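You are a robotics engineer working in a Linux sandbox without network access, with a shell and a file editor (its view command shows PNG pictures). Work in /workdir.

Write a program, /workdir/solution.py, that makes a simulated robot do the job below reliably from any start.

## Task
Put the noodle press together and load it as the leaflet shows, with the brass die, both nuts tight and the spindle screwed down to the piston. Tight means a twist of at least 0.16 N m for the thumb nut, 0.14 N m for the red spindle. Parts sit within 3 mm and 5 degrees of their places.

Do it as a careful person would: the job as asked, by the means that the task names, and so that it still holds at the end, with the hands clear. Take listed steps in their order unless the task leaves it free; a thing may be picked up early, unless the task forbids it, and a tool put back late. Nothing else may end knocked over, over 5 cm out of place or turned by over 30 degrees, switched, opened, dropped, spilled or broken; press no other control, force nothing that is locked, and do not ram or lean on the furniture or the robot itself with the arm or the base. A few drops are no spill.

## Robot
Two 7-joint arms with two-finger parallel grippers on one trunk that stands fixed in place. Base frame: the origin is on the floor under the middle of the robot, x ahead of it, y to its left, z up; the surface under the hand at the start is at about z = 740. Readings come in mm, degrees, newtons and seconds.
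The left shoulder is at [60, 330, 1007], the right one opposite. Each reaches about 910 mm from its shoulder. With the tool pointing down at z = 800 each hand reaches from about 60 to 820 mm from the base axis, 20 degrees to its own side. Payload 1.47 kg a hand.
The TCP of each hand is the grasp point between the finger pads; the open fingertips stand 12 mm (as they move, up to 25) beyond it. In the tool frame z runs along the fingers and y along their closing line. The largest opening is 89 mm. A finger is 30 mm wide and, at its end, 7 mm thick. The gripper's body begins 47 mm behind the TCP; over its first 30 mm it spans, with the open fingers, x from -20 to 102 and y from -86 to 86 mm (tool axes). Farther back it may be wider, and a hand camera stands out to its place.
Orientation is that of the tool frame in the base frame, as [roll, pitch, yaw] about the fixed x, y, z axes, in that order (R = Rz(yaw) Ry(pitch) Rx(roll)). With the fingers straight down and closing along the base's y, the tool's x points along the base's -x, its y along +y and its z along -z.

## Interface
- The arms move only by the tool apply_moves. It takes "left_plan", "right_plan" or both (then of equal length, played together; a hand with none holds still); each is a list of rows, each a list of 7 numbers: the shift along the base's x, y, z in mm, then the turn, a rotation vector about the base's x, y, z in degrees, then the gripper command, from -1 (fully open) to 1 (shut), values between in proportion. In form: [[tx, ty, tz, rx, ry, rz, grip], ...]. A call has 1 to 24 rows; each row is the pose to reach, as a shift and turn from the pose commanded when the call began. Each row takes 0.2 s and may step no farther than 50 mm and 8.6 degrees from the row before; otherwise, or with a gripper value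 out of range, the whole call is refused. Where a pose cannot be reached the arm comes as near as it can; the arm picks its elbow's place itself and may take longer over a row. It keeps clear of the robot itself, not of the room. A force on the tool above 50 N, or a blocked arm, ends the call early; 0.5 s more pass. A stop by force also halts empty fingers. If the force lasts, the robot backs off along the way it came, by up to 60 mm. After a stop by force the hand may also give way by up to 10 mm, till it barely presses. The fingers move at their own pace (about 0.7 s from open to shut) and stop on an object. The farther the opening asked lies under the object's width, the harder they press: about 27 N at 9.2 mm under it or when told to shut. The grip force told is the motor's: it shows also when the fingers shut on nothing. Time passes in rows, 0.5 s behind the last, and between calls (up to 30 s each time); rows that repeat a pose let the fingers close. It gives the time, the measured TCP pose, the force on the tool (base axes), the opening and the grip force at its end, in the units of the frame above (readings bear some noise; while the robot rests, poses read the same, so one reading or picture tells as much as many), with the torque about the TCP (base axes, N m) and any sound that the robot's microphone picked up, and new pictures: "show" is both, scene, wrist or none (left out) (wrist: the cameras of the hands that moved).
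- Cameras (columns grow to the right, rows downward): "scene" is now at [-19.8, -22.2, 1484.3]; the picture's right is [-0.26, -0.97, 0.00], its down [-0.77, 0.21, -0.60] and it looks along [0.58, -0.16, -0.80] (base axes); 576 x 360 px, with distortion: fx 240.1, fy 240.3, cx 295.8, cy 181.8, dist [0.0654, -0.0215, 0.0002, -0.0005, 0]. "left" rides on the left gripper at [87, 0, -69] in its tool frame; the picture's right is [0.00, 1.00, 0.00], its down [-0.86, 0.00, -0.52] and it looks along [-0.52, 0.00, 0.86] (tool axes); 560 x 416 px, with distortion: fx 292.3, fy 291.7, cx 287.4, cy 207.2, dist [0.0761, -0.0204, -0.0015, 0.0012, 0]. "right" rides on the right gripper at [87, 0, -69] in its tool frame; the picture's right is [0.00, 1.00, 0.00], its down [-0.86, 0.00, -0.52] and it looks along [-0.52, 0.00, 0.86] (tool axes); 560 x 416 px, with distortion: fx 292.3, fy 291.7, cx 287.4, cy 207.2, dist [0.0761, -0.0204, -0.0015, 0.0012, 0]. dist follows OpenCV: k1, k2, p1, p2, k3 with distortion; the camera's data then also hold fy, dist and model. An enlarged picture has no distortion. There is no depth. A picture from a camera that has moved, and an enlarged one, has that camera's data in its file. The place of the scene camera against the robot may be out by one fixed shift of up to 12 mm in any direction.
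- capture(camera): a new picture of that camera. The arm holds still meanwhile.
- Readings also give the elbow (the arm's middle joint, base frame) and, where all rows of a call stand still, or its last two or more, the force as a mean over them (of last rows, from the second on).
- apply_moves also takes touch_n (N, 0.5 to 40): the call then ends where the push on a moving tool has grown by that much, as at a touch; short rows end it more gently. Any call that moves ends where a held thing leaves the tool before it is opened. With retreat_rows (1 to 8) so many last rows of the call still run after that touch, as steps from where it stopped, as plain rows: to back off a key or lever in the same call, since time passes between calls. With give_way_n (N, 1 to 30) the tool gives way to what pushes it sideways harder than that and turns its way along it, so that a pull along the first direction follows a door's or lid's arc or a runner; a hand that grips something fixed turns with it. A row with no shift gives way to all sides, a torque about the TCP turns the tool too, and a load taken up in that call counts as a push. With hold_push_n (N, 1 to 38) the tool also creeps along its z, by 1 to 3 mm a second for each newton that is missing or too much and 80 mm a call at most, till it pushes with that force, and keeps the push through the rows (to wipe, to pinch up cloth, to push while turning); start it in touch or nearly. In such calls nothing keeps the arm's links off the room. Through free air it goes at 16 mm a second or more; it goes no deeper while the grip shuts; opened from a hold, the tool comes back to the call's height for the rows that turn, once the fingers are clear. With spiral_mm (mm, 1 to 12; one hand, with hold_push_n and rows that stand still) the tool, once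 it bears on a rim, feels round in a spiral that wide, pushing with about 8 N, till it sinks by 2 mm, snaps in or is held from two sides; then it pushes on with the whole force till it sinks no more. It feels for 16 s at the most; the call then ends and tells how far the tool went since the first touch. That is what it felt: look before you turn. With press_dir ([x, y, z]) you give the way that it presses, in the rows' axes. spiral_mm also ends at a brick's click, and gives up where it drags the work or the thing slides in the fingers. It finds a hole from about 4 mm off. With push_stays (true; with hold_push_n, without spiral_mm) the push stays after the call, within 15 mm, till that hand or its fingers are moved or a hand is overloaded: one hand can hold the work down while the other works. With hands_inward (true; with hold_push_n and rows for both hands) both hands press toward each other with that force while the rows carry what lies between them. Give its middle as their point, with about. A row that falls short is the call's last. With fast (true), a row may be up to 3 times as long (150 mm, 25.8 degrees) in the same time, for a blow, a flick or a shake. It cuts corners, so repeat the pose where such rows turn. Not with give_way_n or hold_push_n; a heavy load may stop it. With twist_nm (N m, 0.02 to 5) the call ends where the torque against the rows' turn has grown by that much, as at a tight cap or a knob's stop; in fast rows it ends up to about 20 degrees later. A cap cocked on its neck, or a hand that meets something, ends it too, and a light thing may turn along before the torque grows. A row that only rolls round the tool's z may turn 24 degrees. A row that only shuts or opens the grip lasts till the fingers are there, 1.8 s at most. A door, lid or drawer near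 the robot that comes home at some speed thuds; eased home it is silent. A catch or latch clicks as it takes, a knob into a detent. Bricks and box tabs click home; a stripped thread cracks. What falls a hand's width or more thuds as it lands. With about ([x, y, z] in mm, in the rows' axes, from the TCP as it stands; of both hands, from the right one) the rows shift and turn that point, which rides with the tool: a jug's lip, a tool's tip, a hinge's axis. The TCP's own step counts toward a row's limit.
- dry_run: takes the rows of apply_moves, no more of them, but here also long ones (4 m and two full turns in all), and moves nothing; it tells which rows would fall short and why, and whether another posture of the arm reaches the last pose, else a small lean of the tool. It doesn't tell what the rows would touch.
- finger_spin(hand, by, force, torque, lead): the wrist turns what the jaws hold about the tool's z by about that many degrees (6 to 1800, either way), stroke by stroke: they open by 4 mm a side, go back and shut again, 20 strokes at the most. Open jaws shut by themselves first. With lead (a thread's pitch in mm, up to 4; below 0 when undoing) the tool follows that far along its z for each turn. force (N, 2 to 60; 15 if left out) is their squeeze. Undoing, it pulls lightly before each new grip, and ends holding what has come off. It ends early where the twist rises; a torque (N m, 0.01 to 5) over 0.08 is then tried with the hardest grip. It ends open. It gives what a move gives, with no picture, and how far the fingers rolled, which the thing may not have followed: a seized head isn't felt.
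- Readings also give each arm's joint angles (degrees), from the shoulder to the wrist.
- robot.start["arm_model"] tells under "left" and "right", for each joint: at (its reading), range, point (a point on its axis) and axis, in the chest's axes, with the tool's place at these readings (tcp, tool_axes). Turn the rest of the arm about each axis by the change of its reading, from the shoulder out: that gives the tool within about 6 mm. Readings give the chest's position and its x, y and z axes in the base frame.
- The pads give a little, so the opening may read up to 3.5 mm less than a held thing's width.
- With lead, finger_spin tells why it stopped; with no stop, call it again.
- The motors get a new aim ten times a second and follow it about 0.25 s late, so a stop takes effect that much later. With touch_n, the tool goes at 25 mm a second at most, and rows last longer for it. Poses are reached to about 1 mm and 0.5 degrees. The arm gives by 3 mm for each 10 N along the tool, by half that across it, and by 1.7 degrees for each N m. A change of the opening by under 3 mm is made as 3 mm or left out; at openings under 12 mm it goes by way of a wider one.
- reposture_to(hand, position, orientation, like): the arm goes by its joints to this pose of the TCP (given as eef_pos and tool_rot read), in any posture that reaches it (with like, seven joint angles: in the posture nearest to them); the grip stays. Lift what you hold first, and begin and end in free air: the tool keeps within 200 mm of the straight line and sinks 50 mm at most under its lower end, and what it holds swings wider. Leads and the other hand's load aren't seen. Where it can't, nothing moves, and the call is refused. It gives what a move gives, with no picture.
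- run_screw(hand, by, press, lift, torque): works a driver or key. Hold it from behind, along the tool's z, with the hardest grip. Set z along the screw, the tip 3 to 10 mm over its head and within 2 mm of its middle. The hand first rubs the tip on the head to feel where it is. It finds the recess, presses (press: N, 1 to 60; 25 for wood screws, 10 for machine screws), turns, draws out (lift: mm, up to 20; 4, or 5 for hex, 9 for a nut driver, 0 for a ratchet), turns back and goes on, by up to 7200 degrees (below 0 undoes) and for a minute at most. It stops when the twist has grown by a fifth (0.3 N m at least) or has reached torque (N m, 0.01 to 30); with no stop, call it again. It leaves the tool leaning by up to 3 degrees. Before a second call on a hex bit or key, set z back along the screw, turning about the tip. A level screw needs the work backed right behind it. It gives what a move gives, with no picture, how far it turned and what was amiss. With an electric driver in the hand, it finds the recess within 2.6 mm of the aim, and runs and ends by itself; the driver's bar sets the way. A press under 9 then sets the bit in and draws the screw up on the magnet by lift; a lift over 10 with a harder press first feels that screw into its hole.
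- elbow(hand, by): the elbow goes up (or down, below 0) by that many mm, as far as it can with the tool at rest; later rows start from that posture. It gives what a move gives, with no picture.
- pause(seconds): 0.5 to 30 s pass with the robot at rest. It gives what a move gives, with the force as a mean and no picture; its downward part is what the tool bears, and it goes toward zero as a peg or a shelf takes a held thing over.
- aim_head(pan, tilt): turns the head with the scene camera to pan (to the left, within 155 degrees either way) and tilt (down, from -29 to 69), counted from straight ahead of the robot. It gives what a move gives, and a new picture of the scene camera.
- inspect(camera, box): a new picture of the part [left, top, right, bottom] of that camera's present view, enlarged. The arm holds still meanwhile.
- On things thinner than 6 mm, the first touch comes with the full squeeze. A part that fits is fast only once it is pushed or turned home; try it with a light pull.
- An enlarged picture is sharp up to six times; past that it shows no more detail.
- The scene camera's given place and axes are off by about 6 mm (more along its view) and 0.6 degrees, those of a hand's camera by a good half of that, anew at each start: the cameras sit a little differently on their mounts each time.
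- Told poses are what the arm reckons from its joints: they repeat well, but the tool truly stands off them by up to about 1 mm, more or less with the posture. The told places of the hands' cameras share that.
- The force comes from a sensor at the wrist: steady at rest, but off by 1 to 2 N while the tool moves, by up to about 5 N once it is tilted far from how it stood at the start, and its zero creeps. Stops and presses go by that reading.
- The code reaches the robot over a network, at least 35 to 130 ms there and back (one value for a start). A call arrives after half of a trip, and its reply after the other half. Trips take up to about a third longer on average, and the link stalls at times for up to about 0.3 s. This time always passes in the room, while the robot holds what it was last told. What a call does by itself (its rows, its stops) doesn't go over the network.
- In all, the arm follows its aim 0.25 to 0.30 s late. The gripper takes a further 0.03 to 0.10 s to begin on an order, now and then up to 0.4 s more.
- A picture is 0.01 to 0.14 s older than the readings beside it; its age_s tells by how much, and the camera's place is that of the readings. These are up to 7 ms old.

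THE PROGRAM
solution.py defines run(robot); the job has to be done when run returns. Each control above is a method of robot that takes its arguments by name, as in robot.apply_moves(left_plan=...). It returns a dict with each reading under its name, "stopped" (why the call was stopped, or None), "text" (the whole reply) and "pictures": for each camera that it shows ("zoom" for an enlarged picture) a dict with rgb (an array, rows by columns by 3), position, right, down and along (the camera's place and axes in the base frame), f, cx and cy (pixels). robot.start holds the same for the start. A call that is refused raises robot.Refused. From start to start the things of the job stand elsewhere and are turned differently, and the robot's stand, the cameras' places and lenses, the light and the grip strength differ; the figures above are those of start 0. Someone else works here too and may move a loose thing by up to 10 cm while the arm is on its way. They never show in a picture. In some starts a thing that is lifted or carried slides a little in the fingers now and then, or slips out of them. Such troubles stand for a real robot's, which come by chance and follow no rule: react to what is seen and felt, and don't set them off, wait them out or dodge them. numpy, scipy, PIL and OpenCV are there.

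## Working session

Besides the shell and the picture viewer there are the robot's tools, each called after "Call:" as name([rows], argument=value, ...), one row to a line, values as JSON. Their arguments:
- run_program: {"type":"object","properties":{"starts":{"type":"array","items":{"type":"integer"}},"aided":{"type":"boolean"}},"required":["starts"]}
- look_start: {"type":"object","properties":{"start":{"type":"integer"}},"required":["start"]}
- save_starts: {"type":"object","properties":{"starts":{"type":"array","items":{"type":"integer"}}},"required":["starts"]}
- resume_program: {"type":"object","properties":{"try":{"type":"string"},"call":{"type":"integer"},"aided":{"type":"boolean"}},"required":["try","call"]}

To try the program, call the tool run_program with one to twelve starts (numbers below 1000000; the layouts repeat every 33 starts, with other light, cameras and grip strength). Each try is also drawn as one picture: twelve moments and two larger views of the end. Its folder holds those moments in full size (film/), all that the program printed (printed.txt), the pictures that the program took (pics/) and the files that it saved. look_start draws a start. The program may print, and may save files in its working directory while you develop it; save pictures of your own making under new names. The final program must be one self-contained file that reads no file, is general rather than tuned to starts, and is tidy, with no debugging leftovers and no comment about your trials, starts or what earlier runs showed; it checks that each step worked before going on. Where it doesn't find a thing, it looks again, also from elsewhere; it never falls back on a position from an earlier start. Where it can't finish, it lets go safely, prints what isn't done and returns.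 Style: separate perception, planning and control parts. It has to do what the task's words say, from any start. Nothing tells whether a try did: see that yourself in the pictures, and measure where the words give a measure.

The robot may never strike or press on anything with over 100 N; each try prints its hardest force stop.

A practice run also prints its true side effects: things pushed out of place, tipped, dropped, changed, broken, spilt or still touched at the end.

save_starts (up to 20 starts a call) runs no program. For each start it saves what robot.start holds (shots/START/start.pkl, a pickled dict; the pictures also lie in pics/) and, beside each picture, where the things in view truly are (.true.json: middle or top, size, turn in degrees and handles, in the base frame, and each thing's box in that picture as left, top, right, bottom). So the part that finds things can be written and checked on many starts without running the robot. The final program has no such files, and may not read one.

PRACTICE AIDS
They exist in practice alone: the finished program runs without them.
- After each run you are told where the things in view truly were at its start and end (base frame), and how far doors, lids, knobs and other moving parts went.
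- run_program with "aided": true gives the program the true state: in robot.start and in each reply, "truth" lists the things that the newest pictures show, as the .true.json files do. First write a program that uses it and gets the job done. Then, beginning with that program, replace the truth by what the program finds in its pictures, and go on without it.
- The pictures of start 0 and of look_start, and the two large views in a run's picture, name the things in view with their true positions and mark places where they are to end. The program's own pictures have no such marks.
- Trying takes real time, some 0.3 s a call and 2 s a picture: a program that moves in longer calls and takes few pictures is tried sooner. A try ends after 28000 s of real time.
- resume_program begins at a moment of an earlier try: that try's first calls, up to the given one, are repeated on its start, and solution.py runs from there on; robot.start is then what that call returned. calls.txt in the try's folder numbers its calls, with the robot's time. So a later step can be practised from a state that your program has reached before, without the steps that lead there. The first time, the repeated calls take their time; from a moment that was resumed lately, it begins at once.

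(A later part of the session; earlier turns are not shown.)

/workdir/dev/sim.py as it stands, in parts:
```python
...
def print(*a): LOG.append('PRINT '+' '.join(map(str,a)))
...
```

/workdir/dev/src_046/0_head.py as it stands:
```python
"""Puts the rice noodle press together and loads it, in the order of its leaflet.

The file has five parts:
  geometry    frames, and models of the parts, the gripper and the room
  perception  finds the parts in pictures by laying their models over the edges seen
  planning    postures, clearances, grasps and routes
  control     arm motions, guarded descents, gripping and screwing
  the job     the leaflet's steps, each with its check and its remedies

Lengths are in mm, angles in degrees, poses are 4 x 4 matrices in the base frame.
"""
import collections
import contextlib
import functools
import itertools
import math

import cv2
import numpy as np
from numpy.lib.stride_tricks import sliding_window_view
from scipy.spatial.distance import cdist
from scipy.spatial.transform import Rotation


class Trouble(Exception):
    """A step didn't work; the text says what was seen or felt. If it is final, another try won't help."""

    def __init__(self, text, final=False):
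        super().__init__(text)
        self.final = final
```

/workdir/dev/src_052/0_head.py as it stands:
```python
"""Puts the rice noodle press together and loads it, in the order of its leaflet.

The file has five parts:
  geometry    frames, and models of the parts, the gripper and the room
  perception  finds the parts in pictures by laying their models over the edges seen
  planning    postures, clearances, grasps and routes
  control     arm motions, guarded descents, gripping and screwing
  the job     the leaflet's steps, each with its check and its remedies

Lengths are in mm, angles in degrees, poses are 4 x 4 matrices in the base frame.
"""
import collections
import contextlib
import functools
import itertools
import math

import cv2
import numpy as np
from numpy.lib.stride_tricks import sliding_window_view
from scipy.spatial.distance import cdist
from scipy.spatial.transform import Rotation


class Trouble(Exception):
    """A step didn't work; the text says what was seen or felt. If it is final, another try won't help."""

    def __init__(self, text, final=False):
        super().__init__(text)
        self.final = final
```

View /tmp/a.png

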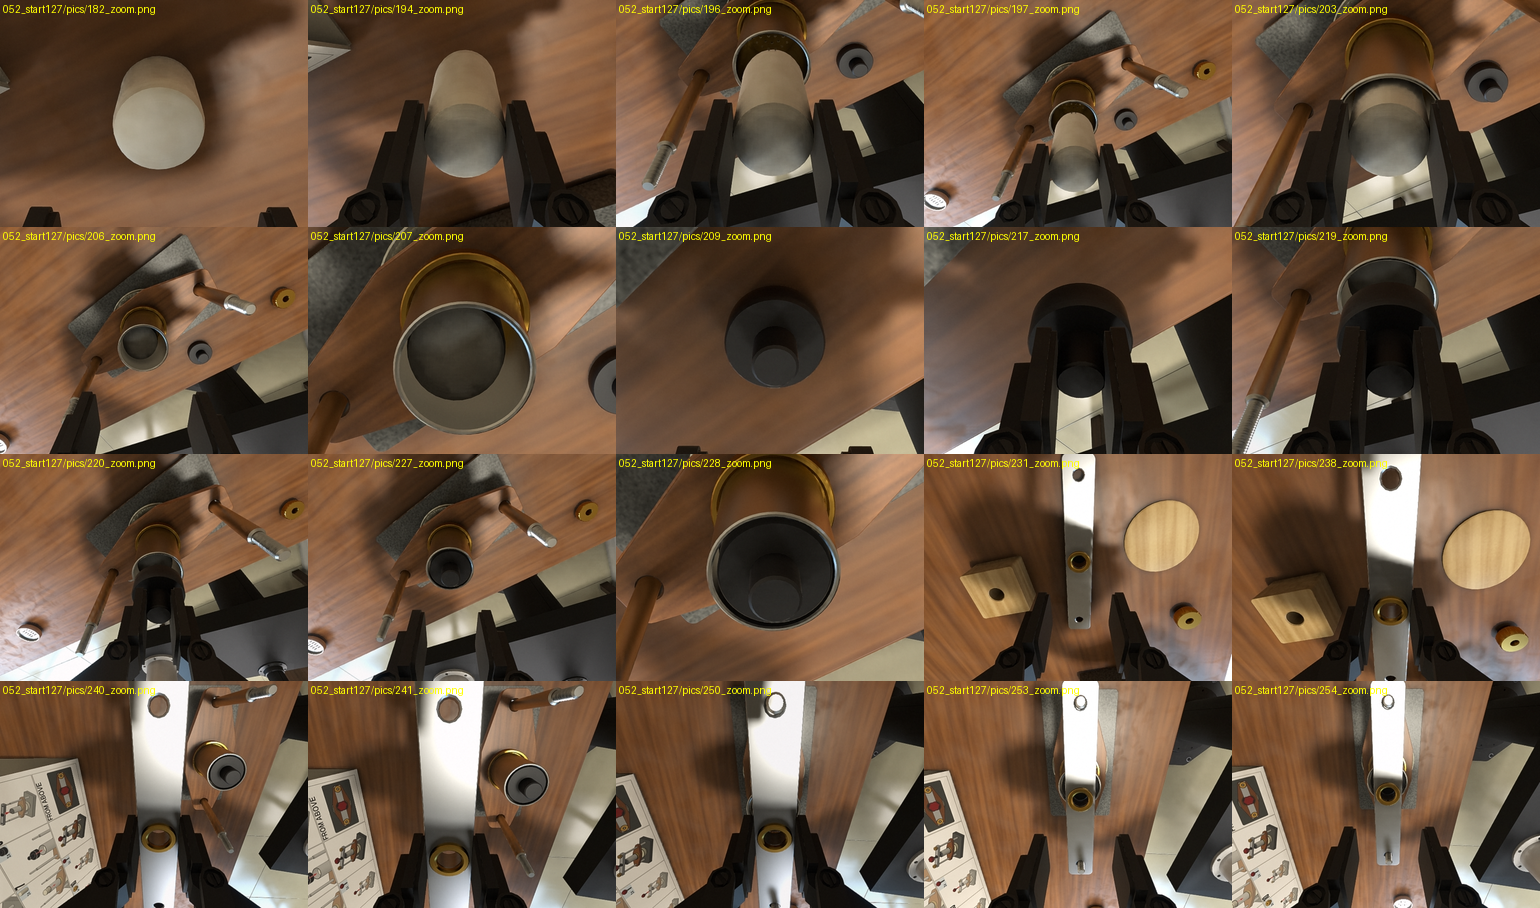

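```bash
cd /workdir && sed -n 154,179p runs/052_start127/calls.txt | tr '\n' ';'; cat > solution.py <<'EOF'
import numpy as np
def run(robot):
    s=robot.start
    print({k:s[k] for k in s if 'grip' in k or 'ft_' in k or 'eef' in k or 'rot' in k})
    for _ in range(5):
        s=robot.pause(seconds=0.5); print([s[k] for k in s if 'grip' in k])
    raise SystemExit
EOF
grep -h "closed dough" runs/04[5-6]*/log.txt runs/051*/log.txt | cut -c1-80
```

```text
154 299.3 s apply_moves;155 299.4 s inspect;156 300.7 s apply_moves;157 303.9 s apply_moves;158 304.7 s apply_moves;159 305.7 s apply_moves;160 308.3 s apply_moves;161 308.9 s apply_moves;162 310.6 s apply_moves;163 311.6 s apply_moves;164 312.6 s apply_moves;165 314.3 s apply_moves;166 314.4 s inspect;167 319.8 s apply_moves;168 319.9 s inspect;169 320.4 s inspect;170 321.6 s apply_moves;171 322.4 s apply_moves;172 323.5 s apply_moves;173 327.8 s apply_moves;174 327.9 s inspect;175 329.7 s apply_moves;176 331.7 s apply_moves;177 331.8 s inspect;178 332.4 s inspect;179 336.3 s apply_moves;[47 116s] closed dough 34.30 3.1 push [-0.51 -0.5   2.6 ]
[47 114s] closed dough 34.50 2.9 push [-0.1  0.2  0.5]
[175 320s] closed dough 34.50 3.1 push [ 0.2 -0.3  0.4]
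[198 360s] closed dough 33.90 3.7 push [ 0.6 -0.2  1.4]
[225 404s] closed dough 33.90 3.9 push [ 0.2 -0.2  1. ]
[43 103s] closed dough 34.40 3.3 push [-0.1  0.4  1. ]
[181 325s] closed dough 34.40 2.6 push [0.1 0.  0.8]
[205 368s] closed dough 34.40 3.3 push [ 0.4 -0.3  1.1]
[47 114s] closed dough 34.40 3.2 push [ 0.1 -0.1  0.5]
[196 356s] closed dough 34.00 3.4 push [ 0.31 -0.39  1.1 ]
[218 392s] closed dough 32.00 21.2 push [-0.  -0.   2.8]
[45 108s] closed dough 34.40 3.3 push [ 0.4 -0.2  0.6]
[170 305s] closed dough 34.40 2.9 push [ 0.51 -0.2   0.6 ]
[194 347s] closed dough 34.40 3.4 push [ 0.1 -0.   0.4]
[141 272s] closed dough 34.10 3.2 push [ 0.4 -0.3  1.3]
[145 271s] closed dough 34.50 3.4 push [ 0.6 -0.3  1. ]
[221 398s] closed dough 34.00 2.5 push [-0.  0.  1.]
[157 283s] closed dough 34.30 2.4 push [ 0.3 -0.1  1.2]
[147 275s] closed dough 34.00 2.6 push [ 0.19 -0.3   0.4 ]
[197 365s] closed dough 34.00 3.3 push [0.4 0.  1.1]
[159 292s] closed dough 33.70 4.0 push [ 0.1 -0.1  0.5]
[155 294s] closed dough 33.90 3.0 push [ 0.5 -0.8  2.1]
[187 363s] closed dough 34.40 3.9 push [ 0.6 -0.2  1.3]
[199 381s] closed dough 34.10 3.3 push [0.4 0.5 1.5]
[167 304s] closed dough 34.10 2.7 push [0.6 0.4 1.5]
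[195 362s] closed dough 34.10 2.6 push [0.7 0.3 1.3]
[424 919s] closed dough 34.00 3.2 push [0.39 0.4  0.71]
```

Call:
resume_program(try="052_start127", call=161, aided=true)

```text
start 127: the program ran to its end; ended at 314 s after 5 calls; force stops 0; side effects: press dough broken; press dough is still touched; picture: runs/053_start127/film.png
truly, at the start (base frame, mm): noodle press stand middle [496.0, 160.0, 847.0], turned 102.0 degrees; noodle dish middle [401.0, 433.0, 759.0], turned -27.0 degrees; wooden cradle middle [556.0, 451.0, 748.0], turned 94.0 degrees; brass die middle [633.0, 280.0, 750.0], turned -20.0 degrees; steel barrel middle [493.0, -278.0, 775.0], turned -34.0 degrees; rice dough middle [720.0, 160.0, 766.0], turned -174.0 degrees; piston middle [393.0, 94.0, 757.0], turned -116.0 degrees; cross bar middle [564.0, -141.0, 749.0], turned 87.0 degrees; thumb nut middle [687.0, 37.0, 748.0], turned -149.0 degrees; thumb nut middle [433.0, -54.0, 748.0], turned 51.0 degrees; red spindle middle [826.0, -70.0, 756.0], turned 75.0 degrees; dough board middle [477.0, -157.0, 742.0], turned -81.0 degrees; spindle rest middle [653.0, -115.0, 755.0], turned -81.0 degrees
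truly, at the end (base frame, mm): noodle press stand middle [496.0, 160.0, 847.0], turned 102.0 degrees; noodle dish middle [496.0, 161.0, 783.0], turned -68.0 degrees; wooden cradle middle [496.0, 160.0, 824.0], turned -78.0 degrees; brass die middle [497.0, 161.0, 834.0], turned -52.0 degrees; steel barrel middle [497.0, 161.0, 872.0], turned 97.0 degrees; rice dough middle [720.0, 161.0, 767.0], turned -174.0 degrees; piston middle [393.0, 94.0, 757.0], turned -116.0 degrees; cross bar middle [564.0, -141.0, 749.0], turned 87.0 degrees; thumb nut middle [687.0, 37.0, 748.0], turned -149.0 degrees; thumb nut middle [433.0, -54.0, 748.0], turned 51.0 degrees; red spindle middle [826.0, -70.0, 756.0], turned 75.0 degrees; spindle rest middle [653.0, -115.0, 755.0], turned -81.0 degrees; noodle press leaflet middle [791.0, 459.0, 873.0], turned -78.0 degrees; dough board middle [477.0, -157.0, 742.0], turned -81.0 degrees
{'left_eef_pos': [717.4, 161.2, 804.9], 'left_tool_rot': [-179.9, -5.3, -15.0], 'left_ft_force': [0.4, 0.2, 0.1], 'left_mean force': [0.57, 0.07, 0.14], 'left_torque': [-0.04, 0.04, -0.01], 'left_grip_width': 33.6, 'left_gripper_force': 1.1, 'left_joint angles': [14.9, 47.4, -0.7, 75.8, 0.5, 51.5, -0.9], 'left_elbow': [303.1, 265.9, 1166.0], 'right_eef_pos': [430.2, -300.4, 1229.8], 'right_tool_rot': [-179.8, -0.2, 4.7], 'right_ft_force': [-0.2, 0.1, -0.2], 'right_grip_width': 62.4, 'right_gripper_force': 0.1}
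[33.6, 1.8, 62.4, 0.0]
[33.6, 1.9, 62.4, 0.0]
[33.6, 1.6, 62.4, 0.1]
[33.6, 1.9, 62.4, 0.0]
[33.6, 1.4, 62.4, 0.1]
```

```bash
cd /workdir && cp dev/sol_052.py solution.py; f=$(grep -l "closed dough 32.00" runs/*/log.txt); echo $f; grep -v " J " $f | grep -B6 -A8 "closed dough 32.00" | cut -c1-160; sed -n 213,224p $(dirname $f)/calls.txt | tr '\n' ';'; echo; for f in runs/0[12345]*/log.txt; do d=$(dirname $f); grep "closed dough" $f | while read a b c e w F rest; do n=${a#[}; echo "$(basename $d | cut -c1-3,10-) $w $F $(awk -v n=$n '$1==n-1{t=$2} $1==n{printf "%.1f",$2-t}' $d/calls.txt)"; done; done | awk '{printf "%s:%s/%sN/%ss  ",$1,$2+0,$3,$4}'; grep -n "def model_dough" -A12 src/1_geometry.py; grep -l -i dough dev/x*.py
```

```text
runs/026_start5/log.txt runs/045_start3/log.txt
runs/026_start5/log.txt:[138 263s] placed barrel [ 0.3  -0.09  0.48] 0.13 0.86
runs/026_start5/log.txt:[138 263s]       err [ 0.08  0.68 -0.03]
runs/026_start5/log.txt:[138 263s] == step 4
runs/026_start5/log.txt:[138 263s] plans dough [('Carry', (3.6), 'left', (0, 0, 0))]
runs/026_start5/log.txt:[141 270s] look dough [(([-1.48,  0.88,  0.18]), 0.88, 1.93, 0.32, 0.0)]
runs/026_start5/log.txt:[141 270s]       err [-0.06  0.97 -0.27]
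runs/026_start5/log.txt:[148 279s] closed dough 32.00 5.4 push [0.  0.5 0.5]
runs/026_start5/log.txt:[150 281s]       err [-0.48  0.7  -0.6 ]
runs/026_start5/log.txt:[150 281s] load [-0.04 -0.71  0.13] [-0.18  0.1   0.05] 0.70 depth 11.00
runs/026_start5/log.txt:[152 287s]       err [-0.48  0.83 -0.76]
runs/026_start5/log.txt:[152 287s] load [-0.19  0.32 -0.43] [ 0.24 -0.18  0.02] 0.73 depth 12.00
runs/026_start5/log.txt:[153 287s] press [-0.21 -0.15 -0.4 ] 0.20 0.46
runs/026_start5/log.txt:[157 296s] lower left -2.16
runs/026_start5/log.txt:[158 296s]       err [0.23 0.23 0.01]
runs/026_start5/log.txt:[158 296s] load [ 1.09  0.07 -0.18] [0.04 0.59 0.  ] 0.73 depth 12.00
--
runs/045_start3/log.txt:[202 362s] load [ 0.28 -1.17 -0.31] [-0.21 -1.06  0.1 ] 0.79 depth 10.50
runs/045_start3/log.txt:[206 370s]       err [ 1.13  0.01 -0.59]
runs/045_start3/log.txt:[206 370s] load [ 0.01 -0.05 -0.37] [-0.19  0.53  0.18] 0.79 depth 11.00
runs/045_start3/log.txt:[210 377s] plans dough [('Carry', (3.7), 'right', (0, 0, 0))]
runs/045_start3/log.txt:[213 384s] look dough (([-0.77, -0.03, -0.13]), 0.81, 2.14, 0.47, 0.0)
runs/045_start3/log.txt:[213 384s]       err [  0.23  -0.03 -40.23]
runs/045_start3/log.txt:[218 392s] closed dough 32.00 21.2 push [-0.  -0.   2.8]
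runs/045_start3/log.txt:[219 393s] STOP apply_moves stopped in row 2 (right hand): the held thing left the tool; the commanded pose is now the measured one
runs/045_start3/log.txt:[224 398s]       err [-0.02  0.37 -1.4 ]
runs/045_start3/log.txt:[224 398s] load [0.89 0.03 0.37] [ 0.01 -0.13  0.08] 0.81 depth 11.00
runs/045_start3/log.txt:[226 404s]       err [ 0.66  0.05 -0.16]
runs/045_start3/log.txt:[226 404s] load [ 0.09 -0.54 -0.53] [0.08 0.19 0.02] 0.76 depth 12.00
runs/045_start3/log.txt:[227 404s] press [-0.15 -0.59 -0.46] -0.06 0.53
runs/045_start3/log.txt:[231 413s] lower left -1.50
runs/045_start3/log.txt:[232 413s]       err [ 1.04  0.02 -0.52]

0241:34.3/5.3N/0.5s  0244:33.5/3.9N/1.0s  0244:33.5/3.5N/1.0s  0250:34.4/3.3N/0.9s  0251:33.9/2.7N/1.0s  0253:33.6/3.3N/1.0s  0254:33.5/3.6N/1.0s  0257:34/3.5N/1.0s  0258:34.1/3.2N/1.1s  02610:33.6/3.3N/1.1s  02611:34/3.8N/0.9s  02612:34.4/2.8N/1.1s  02613:34/3.5N/1.0s  02614:33.6/3.3N/1.0s  02615:33.7/3.4N/1.0s  02616:34.6/3.5N/1.1s  02617:31.5/5.7N/1.9s  02618:33.9/3.1N/0.9s  0265:32/5.4N/1.2s  0266:34/4.0N/1.0s  0269:33.9/3.0N/1.1s  0270:34.4/3.2N/1.0s  0270:34.4/3.2N/1.0s  02711:33.5/2.7N/0.9s  02714:33.6/2.6N/1.0s  02714:31.2/5.0N/1.5s  02717:33.6/1.6N/1.0s  02719:34.1/3.4N/1.1s  0272:33.8/3.5N/1.0s  02734:34/3.3N/1.0s  02736:33.6/3.4N/1.0s  02739:34/3.1N/1.0s  0274:33.5/3.8N/1.0s  02740:34/2.9N/1.1s  02741:33.6/3.9N/1.0s  03414:35.1/2.2N/1.2s  03434:35.3/1.8N/1.1s  03438:34.8/2.6N/1.3s  03442:35.7/2.3N/1.2s  03443:35.5/2.0N/1.2s  03445:36/1.6N/1.2s  03446:35.3/1.9N/1.2s  0345:35.5/1.4N/1.2s  03451:35.5/1.9N/1.5s  03452:35.6/3.1N/1.7s  0349:35.7/1.7N/1.4s  03713:35.2/1.8N/1.2s  03716:35.6/2.1N/1.2s  03718:35.7/2.2N/1.2s  03733:35.3/3.0N/1.6s  03735:35.2/2.2N/1.2s  03744:35.6/1.9N/1.4s  03745:36/1.8N/1.2s  03746:35.3/2.3N/1.2s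  03748:35.1/1.5N/1.8s  0377:35.6/2.4N/1.2s  0379:35.7/1.7N/1.3s  03837:35.5/1.4N/1.2s  03847:35.1/2.4N/1.8s  03849:35.7/1.8N/1.2s  03850:35.6/2.0N/1.2s  03866:35.5/1.9N/1.5s  03867:35.1/1.7N/1.4s  03869:35.3/1.3N/1.8s  03871:35.6/1.7N/1.2s  03872:35.7/2.4N/1.2s  03874:35.2/2.1N/1.3s  03876:35.6/1.8N/1.2s  0389:35.7/2.2N/1.5s  04023:36.4/3.2N/2.2s  04030:36.1/1.9N/1.3s  04123:35.6/2.1N/1.2s  04130:35.6/2.8N/1.9s  04145:36/1.4N/1.2s  04153:35.7/1.7N/1.2s  04154:36/2.1N/1.2s  04155:35.5/2.4N/1.2s  04156:35.3/2.3N/1.2s  04163:36/2.0N/1.2s  04175:35.5/2.3N/1.2s  0419:35.7/2.0N/1.3s  04253:35.7/1.5N/1.9s  04257:35.6/2.5N/1.3s  04258:35.3/1.7N/1.3s  04259:35.1/2.1N/1.2s  04260:36/2.1N/1.4s  04261:34.8/2.4N/1.4s  04262:35.6/2.2N/1.3s  04264:37.2/0.1N/2.2s  04268:35.2/2.0N/1.2s  04275:35.5/2.1N/1.2s  045106:34.3/3.1N/1.5s  045109:34.5/2.9N/1.4s  045109:34.5/3.1N/1.2s  045109:33.9/3.7N/1.2s  045109:33.9/3.9N/1.2s  04512:34.4/3.3N/1.2s  04512:34.4/2.6N/1.7s  04512:34.4/3.3N/1.2s  0453:34.4/3.2N/1.2s  0453:34/3.4N/1.3s  0453:32/21.2N/1.8s  04545:34.4/3.3N/1.4s  04545:34.4/2.9N/1.3s  04545:34.4/3.4N/1.3s  046106:34.1/3.2N/1.2s  046109:34.5/3.4N/1.2s  046200:34/2.5N/1.5s  046201:34.3/2.4N/1.2s  046202:34/2.6N/1.2s  046203:34/3.3N/1.5s  046204:33.7/4.0N/1.7s  046205:33.9/3.0N/1.5s  051111:34.4/3.9N/1.3s  051121:34.1/3.3N/1.4s  051206:34.1/2.7N/1.4s  051206:34.1/2.6N/1.6s  051207:34/3.2N/1.2s  339:def model_dough(squash=1.0):
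340-    """The dough; a grip narrows it along y."""
341-    profile = [(0, 0), (17.5, 0), (19.4, 2.5), (19.4, 50.5), (17.5, 53), (0, 53)]
342-    solid = lathed(profile)
343-    edges = [loop(circle(radius) * (1, squash), z, weight)
344-             for radius, z, weight in ((19.3, 2.0, 1.5), (18.8, 51.8, 1.0))]
345-    spots = [patch(circle(10, count=6), z) for z in (0, 53)] + [patch(circle(19.5, count=8), z) for z in (18, 38)]
346-    return Shape("dough", [lambda p: solid(p / (1, squash, 1))], edges, [(0, 19.7, 3, 50, 1.0)], spots, "cream",
347-                 tilts=(0, 90), squash=squash)
348-
349-
350-def model_piston():
351-    profile = [(0, 0), (19.5, 0), (20.8, 1.5), (20.8, 15.3), (19.5, 17), (9, 17), (9, 34), (0, 34)]
dev/x5.py
dev/x9.pysed: read error on runs/026_start5: Is a directory
```

```bash
cd /workdir && cmp solution.py dev/sol_052.py && wc -l solution.py src/*.py && ls runs | tail -20 && grep -n -i "dough\|close_on" src/4_control.py src/5_job.py src/0_head.py
```

```text
  2883 solution.py
    31 src/0_head.py
   479 src/1_geometry.py
   566 src/2_perception.py
   701 src/3_planning.py
   414 src/4_control.py
   740 src/5_job.py
  5814 total
048_start111
049_start111
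050_start0
051_start111
051_start121
051_start206
051_start207
052_start123
052_start124
052_start125
052_start126
052_start127
052_start128
052_start129
052_start130
052_start131
052_start132
052_start133
052_start134
053_start127
src/4_control.py:10:DOUGH_SQUEEZE = 6.5  # mm under its width: enough to carry it, far from denting it
src/4_control.py:195:    def close_on(self, shape, tool, width):
src/4_control.py:203:        soft = shape is DOUGH
src/4_control.py:204:        self.set_opening(width - DOUGH_SQUEEZE if soft else 0.0)
src/4_control.py:206:        if soft and not self.is_holding() or abs(self.opening + soft * DOUGH_SQUEEZE - width) > 6.0:
src/4_control.py:213:        soft, self.load = self.load is not None and self.load.shape is DOUGH, None
src/4_control.py:215:            self.set_opening(roomy_opening(self.opening + DOUGH_SQUEEZE * soft))
src/4_control.py:282:        gentle = 2.0 if self.load.shape is DOUGH else 10.0
src/5_job.py:26:    Step(DOUGH, BARREL, (0, 0, 0), 32, (38,)),
src/5_job.py:288:        hand.close_on(thing.shape, thing.frame @ way.grip.frame, way.grip.width)
src/5_job.py:311:        if held.shape is DOUGH:
src/5_job.py:312:            held.shape = model_dough(min(hand.opening / 39.4, 1.0))
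src/5_job.py:345:        doubt = 0.0 if shape is DOUGH else 60.0
src/5_job.py:373:        taker.close_on(seen.shape, seen.frame @ grip.frame, grip.width)
src/5_job.py:527:        for extra in (0, 4, 8) if step.shape is DOUGH else (0,):
src/5_job.py:584:        for attempt in range(1 if step.shape is DOUGH else 3):
src/5_job.py:592:            if lean(hand.held.frame) > (15 if step.shape is DOUGH else 5):
src/5_job.py:619:        hand.close_on(step.shape, thing.frame @ plan.grip.frame, plan.grip.width)
src/5_job.py:631:        most_shift, most_lean = (4.5, 8.0) if thing.shape is DOUGH else (3.0, 3.5)  # the dough has play in the barrel
```

```bash
cd /workdir && cat src/4_control.py
```

```text
# ======================================================================================
# Control
# ======================================================================================

ROWS_PER_CALL, LONGEST_ROW = 24, (49.0, 8.5)
GIVE = np.array([0.15, 0.15, 0.3])  # mm that the tool gives for each newton, in its own axes
TWIST_GIVE = 1.7  # degrees for each N m
DOUGH_SQUEEZE = 6.5  # mm under its width: enough to carry it, far from denting it


class Rig:
    """The robot with its latest readings."""

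    def __init__(self, robot):
        self.robot, self.readings = robot, robot.start
        self.hands = {side: Hand(self, side) for side in SIDES}
        self.head, self.head_error = None, np.eye(4)

    def call(self, name, **arguments):
        try:
            reply = getattr(self.robot, name)(**arguments)
        except self.robot.Refused as refusal:
            raise Trouble(f"{name} was refused: {refusal}") from None
        if "left_eef_pos" in reply:
            self.readings = reply
        return reply

    def picture(self, camera, box, error):
        view = View.of(self.call("inspect", camera=camera, box=[int(round(edge)) for edge in box])["pictures"]["zoom"])
        view.camera = view.camera @ error
        return view

    def size_of(self, camera):
        return np.array(np.shape(self.robot.start["pictures"][camera]["rgb"])[1::-1], float)

    def enlarged(self, camera, frame, error, points=None, margin=0.0):
        """A picture of a camera that stands at a frame, enlarged to some points and a margin in mm around them."""
        lens, size = self.robot.start["pictures"][camera], self.size_of(camera)
        if points is None:
            return self.picture(camera, (0, 0, *size), error)
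        seen = carry(inverse(frame), points)
        depths = np.maximum(seen[:, 2:], 30.0)
        pixels = np.clip((lens["cx"], lens["cy"]) + lens["f"] * seen[:, :2] / depths, 0, size)
        span = np.ptp(pixels, axis=0) + 2 * (margin + 3) * lens["f"] / depths.min()
        half = size * np.clip((span / size).max(), 1 / 6, 1) / 2
        middle = np.clip((pixels.min(0) + pixels.max(0)) / 2, half, size - half)
        return self.picture(camera, np.append(middle - half, middle + half), error)

    def head_picture(self, points=None, margin=0.0):
        return self.enlarged("scene", self.head.camera @ self.head_error, self.head_error, points, margin)

    def aim_head(self, pan=0, tilt=52):
        self.head = View.of(self.call("aim_head", pan=pan, tilt=tilt)["pictures"]["scene"])

    def head_close(self):
        """One sharp picture of the work area, joined from enlarged tiles."""
        (near, right), (far, left) = WORK_AREA
        corners = self.head.project([(near, left, TABLE_Z), (near, right, TABLE_Z), (far + 20, 0, TABLE_Z + 90),
                                     (near, 0, TABLE_Z)])
        columns, rows = self.size_of("scene")
        first, last, top, bottom = max(corners[0, 0], 0), min(corners[1, 0], columns), corners[2, 1], corners[3, 1]
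        width = max((last - first + 12) / 3, (bottom - top + 6) / 2 * columns / rows)
        height = width * rows / columns
        return View.joined([self.picture("scene", (column, row, column + width, row + height), self.head_error)
                            for row in (top, bottom - height) for column in np.linspace(first, last - width, 3)])


class Hand:
    """One arm with its gripper and camera; load is what it holds, as a Thing in the tool frame."""

    def __init__(self, rig, side):
        self.rig, self.side = rig, side
        self.asked, self.load, self.free = FULL_OPENING, None, None
        self.camera_error = np.eye(4)

    def _reading(self, name):
        return np.array(self.rig.readings[f"{self.side}_{name}"], float)

    @property
    def tool(self):
        return pose(self._reading("eef_pos"),
                    Rotation.from_euler("xyz", self._reading("tool_rot"), degrees=True).as_matrix())

    @property
    def opening(self):
        return float(self._reading("grip_width"))

    @property
    def joints(self):
        return self._reading("joint angles")

    @property
    def fingers(self):
        return fingers_at(self.tool, self.opening)

    @property
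    def balls(self):
        return arm_balls(self.side, self.tool, self.opening, self.load)

    @property
    def held(self):
        """The load where it is now."""
        return Thing(self.load.shape, self.tool @ self.load.frame)

    def picture(self, points=None, margin=0.0):
        return self.rig.enlarged(self.side, self.tool @ CAMERA_AT @ self.camera_error, self.camera_error, points,
                                 margin)

    # --- motions ---

    def play(self, rows, **guards):
        """Plays rows of shift, turn and opening; tells whether a guard has ended them."""
        plan = [[*map(float, row[:6]), float(np.clip(1 - 2 * row[6] / FULL_OPENING, -1, 1))] for row in rows]
        stop = self.rig.call("apply_moves", **{f"{self.side}_plan": plan}, **guards)["stopped"]
        self.heed_slip(stop)
        if stop and not ("asked" in stop or "left the tool" in stop or "spiral_mm" in guards):
            raise Trouble(f"the {self.side} arm stopped: {stop}")
        return bool(stop)

    def heed_slip(self, stop):
        if stop and "left the tool" in stop and self.load is not None:
            raise Trouble(f"the {self.load.shape.name} slipped in the {self.side} hand")

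    def follow(self, tools, rest=0, **guards):
        """Goes through tool poses, one per row, and rests at the last."""
        origin = self.tool
        tools = [each for leg in zip([origin, *tools], tools)
                 for each in stepped(*leg, *LONGEST_ROW)] + [tools[-1]] * rest
        for first in range(0, len(tools), ROWS_PER_CALL):
            part = tools[first:first + ROWS_PER_CALL]
            rows = [[*(tool[:3, 3] - origin[:3, 3]), *rotation_vector(tool[:3, :3] @ origin[:3, :3].T), self.asked]
                    for tool in part]
            if self.play(rows, **guards):
                return True
            origin = part[-1]
        return False

    def straight(self, tool, step=20.0, rest=0, **guards):
        """Goes straight to a pose nearby."""
        return self.follow(stepped(self.tool, tool, step, 4.0), rest, **guards)

    def travel(self, route):
        """Follows a planned route; where the wrist swings far, it goes in stages, so that the arm keeps its posture."""
        tools = poses_along(self.side, route, 42.0 if self.load is None else 32.0, 7.5, eased=True)
        twists = Postures(self.side, tools).joints[:, 4]
        stages = np.abs(np.diff(twists, prepend=twists[0])).cumsum() // 45
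        way_back = [self.tool]
        for stage in np.unique(stages):
            end = tools[stages == stage][-1]
            posture = Postures(self.side, end)
            self.follow(tools[stages == stage], rest=1)
            way_back[:0] = tools[stages == stage][::-1]
            if self.misses(end, 6.0, 3.0) or np.abs(self.joints - posture.readings).max() > 18:
                self.reposture(end)
                if self.misses(end, 6.0, 3.0) or length(self._reading("elbow") - posture.elbow) > 90:
                    self.straight(way_back[1])
                    self.follow(way_back[1:], rest=1)
                    raise Trouble(f"the {self.side} arm doesn't get to its aim in a good posture")

    def misses(self, tool, shift, angle):
        miss = inverse(tool) @ self.tool
        return length(miss[:3, 3]) > shift or length(rotation_vector(miss[:3, :3])) > angle

    def reposture(self, tool):
        """Brings the arm into the posture that the plans count on, if need be with the elbow raised first."""
        posture = Postures(self.side, tool)
        aim = {"hand": self.side, "position": tool[:3, 3].tolist(), "like": posture.readings.tolist(),
               "orientation": Rotation.from_matrix(tool[:3, :3]).as_euler("xyz", degrees=True).tolist()}
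        with contextlib.suppress(Trouble):
            try:
                self.rig.call("reposture_to", **aim)
            except Trouble:
                trace("reposture refused")
                self.rig.call("elbow", hand=self.side,
                              by=float(np.clip(posture.elbow[2] - self._reading("elbow")[2], 20, 200)))
                self.rig.call("reposture_to", **aim)
        self.heed_slip(self.rig.readings["stopped"])

    def set_opening(self, opening):
        self.asked = opening
        self.play([[0, 0, 0, 0, 0, 0, opening]] * 2)

    def rest(self):
        self.set_opening(self.asked)

    def is_holding(self):
        forces = []
        for _ in range(4):
            self.rest()
            forces.append(self._reading("gripper_force"))
        return self.opening > 3.5 and np.mean(forces) > 0.7

    def close_on(self, shape, tool, width):
        """Comes along the tool's axis to a pose and grips a thing of some width there."""
        self.straight(backed(tool, HOVER - 15))
        if self.straight(tool, 5, touch_n=5.0) and self.misses(tool, 3, 3):
            self.straight(backed(tool, HOVER))
            raise Trouble(f"the fingers met something on their way to the {shape.name}")
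        self.straight(tool)
        self.tare()
        soft = shape is DOUGH
        self.set_opening(width - DOUGH_SQUEEZE if soft else 0.0)
        trace("closed", shape.name, self.opening, self._reading("gripper_force"), "push", self.push)
        if soft and not self.is_holding() or abs(self.opening + soft * DOUGH_SQUEEZE - width) > 6.0:
            self.set_opening(roomy_opening(width))
            self.straight(backed(tool, HOVER))
            raise Trouble(f"the fingers didn't close on the {shape.name}")

    def release(self):
        """Opens the fingers, if they grip."""
        soft, self.load = self.load is not None and self.load.shape is DOUGH, None
        if self.asked < self.opening - 1 or soft:
            self.set_opening(roomy_opening(self.opening + DOUGH_SQUEEZE * soft))

    def let_go(self):
        """Releases what is held and draws back along the tool's axis."""
        self.release()
        self.straight(plan_retreat(self.side, self.tool), 15, rest=1)

    # --- feeling ---

    def tare(self):
        """Takes the present force and torque as those of a free tool."""
        self.rest()
        self.free = np.array([self._reading("ft_force"), self._reading("torque")]) @ self.tool[:3, :3]

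    @property
    def push(self):
        return self._reading("ft_force") - self.tool[:3, :3] @ self.free[0]

    @property
    def twist(self):
        return self._reading("torque") - self.tool[:3, :3] @ self.free[1]

    def give_way(self, down_force, sideways=1.0):
        """Shifts and turns the tool so that it presses down with a force, and is relieved of what pushes it aside."""
        axes = self.tool[:3, :3]
        shift = axes @ (GIVE * (axes.T @ (self.push * (sideways, sideways, 1) - down_force * Z)))
        self.play([[*shift, 0, 0, sideways * TWIST_GIVE * self.twist[2], self.asked]] * 2)

    def feel_down(self, seat_height, narrows=(), beyond=3.5):
        """Sinks until the load touches something, at most so far beyond its seat.

        It goes slowly at the narrows, which are given as heights above the seat.
        """
        here, heights = self.tool, [self.tool[2, 3] - seat_height]
        while heights[-1] > -beyond:
            step = 1.5 if any(-3 < heights[-1] - narrow < 8 for narrow in (0, *narrows)) else 4.5
            heights.append(max(heights[-1] - step, -beyond))
        return self.follow([shifted(here, Z * (height - heights[0])) for height in heights[1:] or heights], touch_n=3.0)

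    def ease_down(self, seat_height, hardest):
        """Presses the load on while giving way to the side; tells whether it has come loose or home."""
        heights = [self.tool[2, 3]]
        while len(heights) < 25:
            left = heights[-1] - seat_height
            wanted = min(max(self.push[2], 0) + np.clip(left / GIVE[2], 3.5, 6.0), hardest(left))
            self.give_way(wanted, 1.6)
            heights.append(self.tool[2, 3])
            trace("   ease", round(heights[-1] - seat_height, 1), self.push, self.twist)
            if heights[-1] < seat_height + 0.6 or (heights[0] - heights[-1] > 2 and self.push[2] < 2):
                return True
            if len(heights) > 4 and heights[-4] - heights[-1] < 0.25 and self.push[2] > wanted - 2.5:
                break
        return False

    def spiral_in(self):
        """Feels round for the hole under the load."""
        trace("   spiral from", self.tool[2, 3])
        self.play([[0, 0, 0, 0, 0, 0, self.asked]] * 2, hold_push_n=9.0, press_dir=[0, 0, -1], spiral_mm=3.5)
        trace("   spiral to", self.tool[2, 3])
        self.give_way(0.5)

    def lower(self, seat_height, narrows, snug=0.0):
        """Lowers the load until it bears on its seat or sticks.

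        Over the last, snug stretch it gets a firm push, but none past its seat: springing back, it would lift what it
        sits in.
        """
        gentle = 2.0 if self.load.shape is DOUGH else 10.0
        for _ in range(8):
            self.feel_down(seat_height, narrows, 0.0 if snug else 3.5)
            left = self.tool[2, 3] - seat_height
            trace("lower left", round(left, 2))
            if left <= 0.8:
                return
            loose = self.ease_down(seat_height, lambda height: 36.0 if height < snug else gentle)
            self.give_way(0.5)
            if not loose or self.tool[2, 3] < seat_height + 1.5:
                return

    def dip(self, depth):
        """Sinks by a depth while giving way to the side; tells whether the load then hangs free."""
        bottom = shifted(self.tool, Z * -depth)
        self.straight(bottom, 1.5, touch_n=3.0)
        self.rest()
        for _ in range(7):
            trace("   dip", self.tool[2, 3] - bottom[2, 3], self.push, self.twist)
            if self.tool[2, 3] < bottom[2, 3] + 1.5:
                return self.push[2] < (1.0 if length(self.twist[:2]) > 0.08 else 3.0)
            self.give_way(min(max(self.push[2], 0) + 6.0, 10.0), 1.6)
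        return False

    def draw_out(self, height):
        """Sets a caught load level again and lifts the tool to a height; tells whether the load has come free."""
        for _ in range(5):
            self.give_way(0.0)
            held = self.held
            if 1.5 < lean(held.frame) < 12:
                level = turned_about(self.tool, held.centre, swing(held.frame[:3, 2], Z))
                sinking = (held.skin - carry(level, self.load.skin))[:, 2].max()
                self.straight(shifted(level, Z * sinking), 2, touch_n=12.0)
            if not self.straight(shifted(self.tool, Z * max(height - self.tool[2, 3], 0)), 5, touch_n=12.0):
                return True
        return False

    def drag(self, tool, shift, push):
        """Sets the shut fingertips on a thing, and draws it along the table under a push."""
        self.set_opening(0.0)
        self.straight(shifted(tool, Z * 10))
        self.feel_down(tool[2, 3] - 4, (4,))
        trace("drag from", self.tool[:3, 3], "planned", tool[:3, 3], self._reading("ft_force"), self.tool[:3, 2])
        end = self.tool[:3, 3] + shift
        for _ in range(3):
            left = (end - self.tool[:3, 3]) * (1, 1, 0)
            if length(left) > 4:
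                self.straight(shifted(self.tool, left), 6, rest=2, hold_push_n=push, press_dir=[0, 0, -1])
                trace("drag to", self.tool[:3, 3], self._reading("ft_force"))
        show(self.picture(), [], "dragged")
        self.straight(shifted(self.tool, Z * LIFT), 10, rest=1)
        self.set_opening(roomy_opening(0))

    # --- screwing ---

    def twist_about(self, centre):
        """The torque with which the load resists a clockwise turn about an upright axis."""
        return self.twist[2] + np.cross(self.tool[:3, 3] - centre, self.push)[2] / 1000

    def turn_down(self, centre, angle, pitch, **guards):
        """Turns clockwise about an upright axis and follows a thread; gives the angle turned."""
        start = self.tool
        tools = [shifted(turned_about(start, centre, Z * -part), Z * -pitch * part / 360)
                 for part in np.linspace(0, angle, 1 + math.ceil(angle / 8))[1:]]
        self.follow(tools, rest=0 if guards else 1, **guards)
        return (-rotation_vector(self.tool[:3, :3] @ start[:3, :3].T)[2] + 90) % 360 - 90

    def start_thread(self, centre, angle, thread):
        """Gives a load on its thread a first turn under a light push, and tries with a light pull that it holds."""
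        for part in np.diff(np.linspace(0, angle, 1 + math.ceil(angle / 45))):
            self.give_way(4.0)
            self.turn_down(centre, part, thread.pitch, twist_nm=thread.torque)
            trace("   first turn", round(part), self.tool[2, 3], self.push, self.twist_about(centre))
        self.give_way(0.0)
        start = self.tool[2, 3]
        for _ in range(12):
            self.straight(shifted(self.tool, Z * 1.7), rest=1)
            trace("   pull", self.tool[2, 3], self.push)
            if self.push[2] < -3.0 or self.tool[2, 3] > start + 5:
                break
        if self.push[2] >= -3.0:
            raise Trouble(f"the {self.load.shape.name} doesn't catch its thread")
        self.give_way(0.0)

    def stroke(self, centre, angle, thread, creeps=0):
        """One stroke on a thread, until it is tight or the fingers slip; gives the angle turned and the highest torque.

        It creeps from degree to degree where the torque rises, and for so many steps at its beginning.
        """
        turned = torque = peak = 0.0
        while turned < angle + (12 if torque > 0.3 * thread.torque else -4):
            if creeps > 0 or torque > 0.25 * thread.torque:
                creep = 2.0 if torque < 0.65 * thread.torque else 1.0
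                self.turn_down(centre, creep, thread.pitch)
                turned, creeps = turned + creep, creeps - 1
            else:
                turned += max(self.turn_down(centre, angle - turned, thread.pitch, twist_nm=0.6 * thread.torque), 1.0)
                self.rest()
                creeps = 1
            torque = self.twist_about(centre)
            peak = max(peak, torque)
            trace("   stroke" if creeps == 1 else "   creep", round(turned), "z", self.tool[2, 3], self.push, "twist", torque)
            if peak >= thread.torque or peak > max(thread.enough, torque / 0.7):
                break
        return turned, peak

    def screw(self, thing, seat_height, angle, thread):
        """Screws a gripped thing down stroke by stroke, to about a height, until it is tight; gives the torque reached.

        Where the fingers slip before the thread's full torque, it takes three strokes in a row that reach enough.
        """
        start, centre, sunk, peaks = self.tool, thing.centre, 0.0, []
        wide, travel = roomy_opening(self.opening), thing.frame[2, 3] - seat_height
        while sunk < travel + 4.0:
            before = self.tool
            self.give_way(1.5)
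            start = shifted(start, (self.tool - before)[:3, 3] * (1, 1, 0))
            turned, peak = self.stroke(centre, angle, thread, 4 if peaks else 0)
            peaks = peaks + [peak] if peak > thread.enough else []
            sunk += thread.pitch * turned / 360
            thing.frame[2, 3] = seat_height + max(travel - sunk, 0)
            lever = np.eye(3) - rotation(Z * -turned)
            centre += lever.T @ self.push * GIVE[0] / (lever[0] @ lever[0] + 0.5)
            self.give_way(0.0)
            self.set_opening(wide)
            if peak >= thread.torque or len(peaks) == 3:
                return max(peaks)
            grip = shifted(start, Z * -min(sunk, travel))
            self.follow([turned_about(grip, centre, Z * -part)
                         for part in np.linspace(turned, 0, 1 + math.ceil(turned / 8))[1:]], rest=1)
            self.tare()
            self.set_opening(0.0)
        raise Trouble(f"the {thing.shape.name} turns without coming tight")
```

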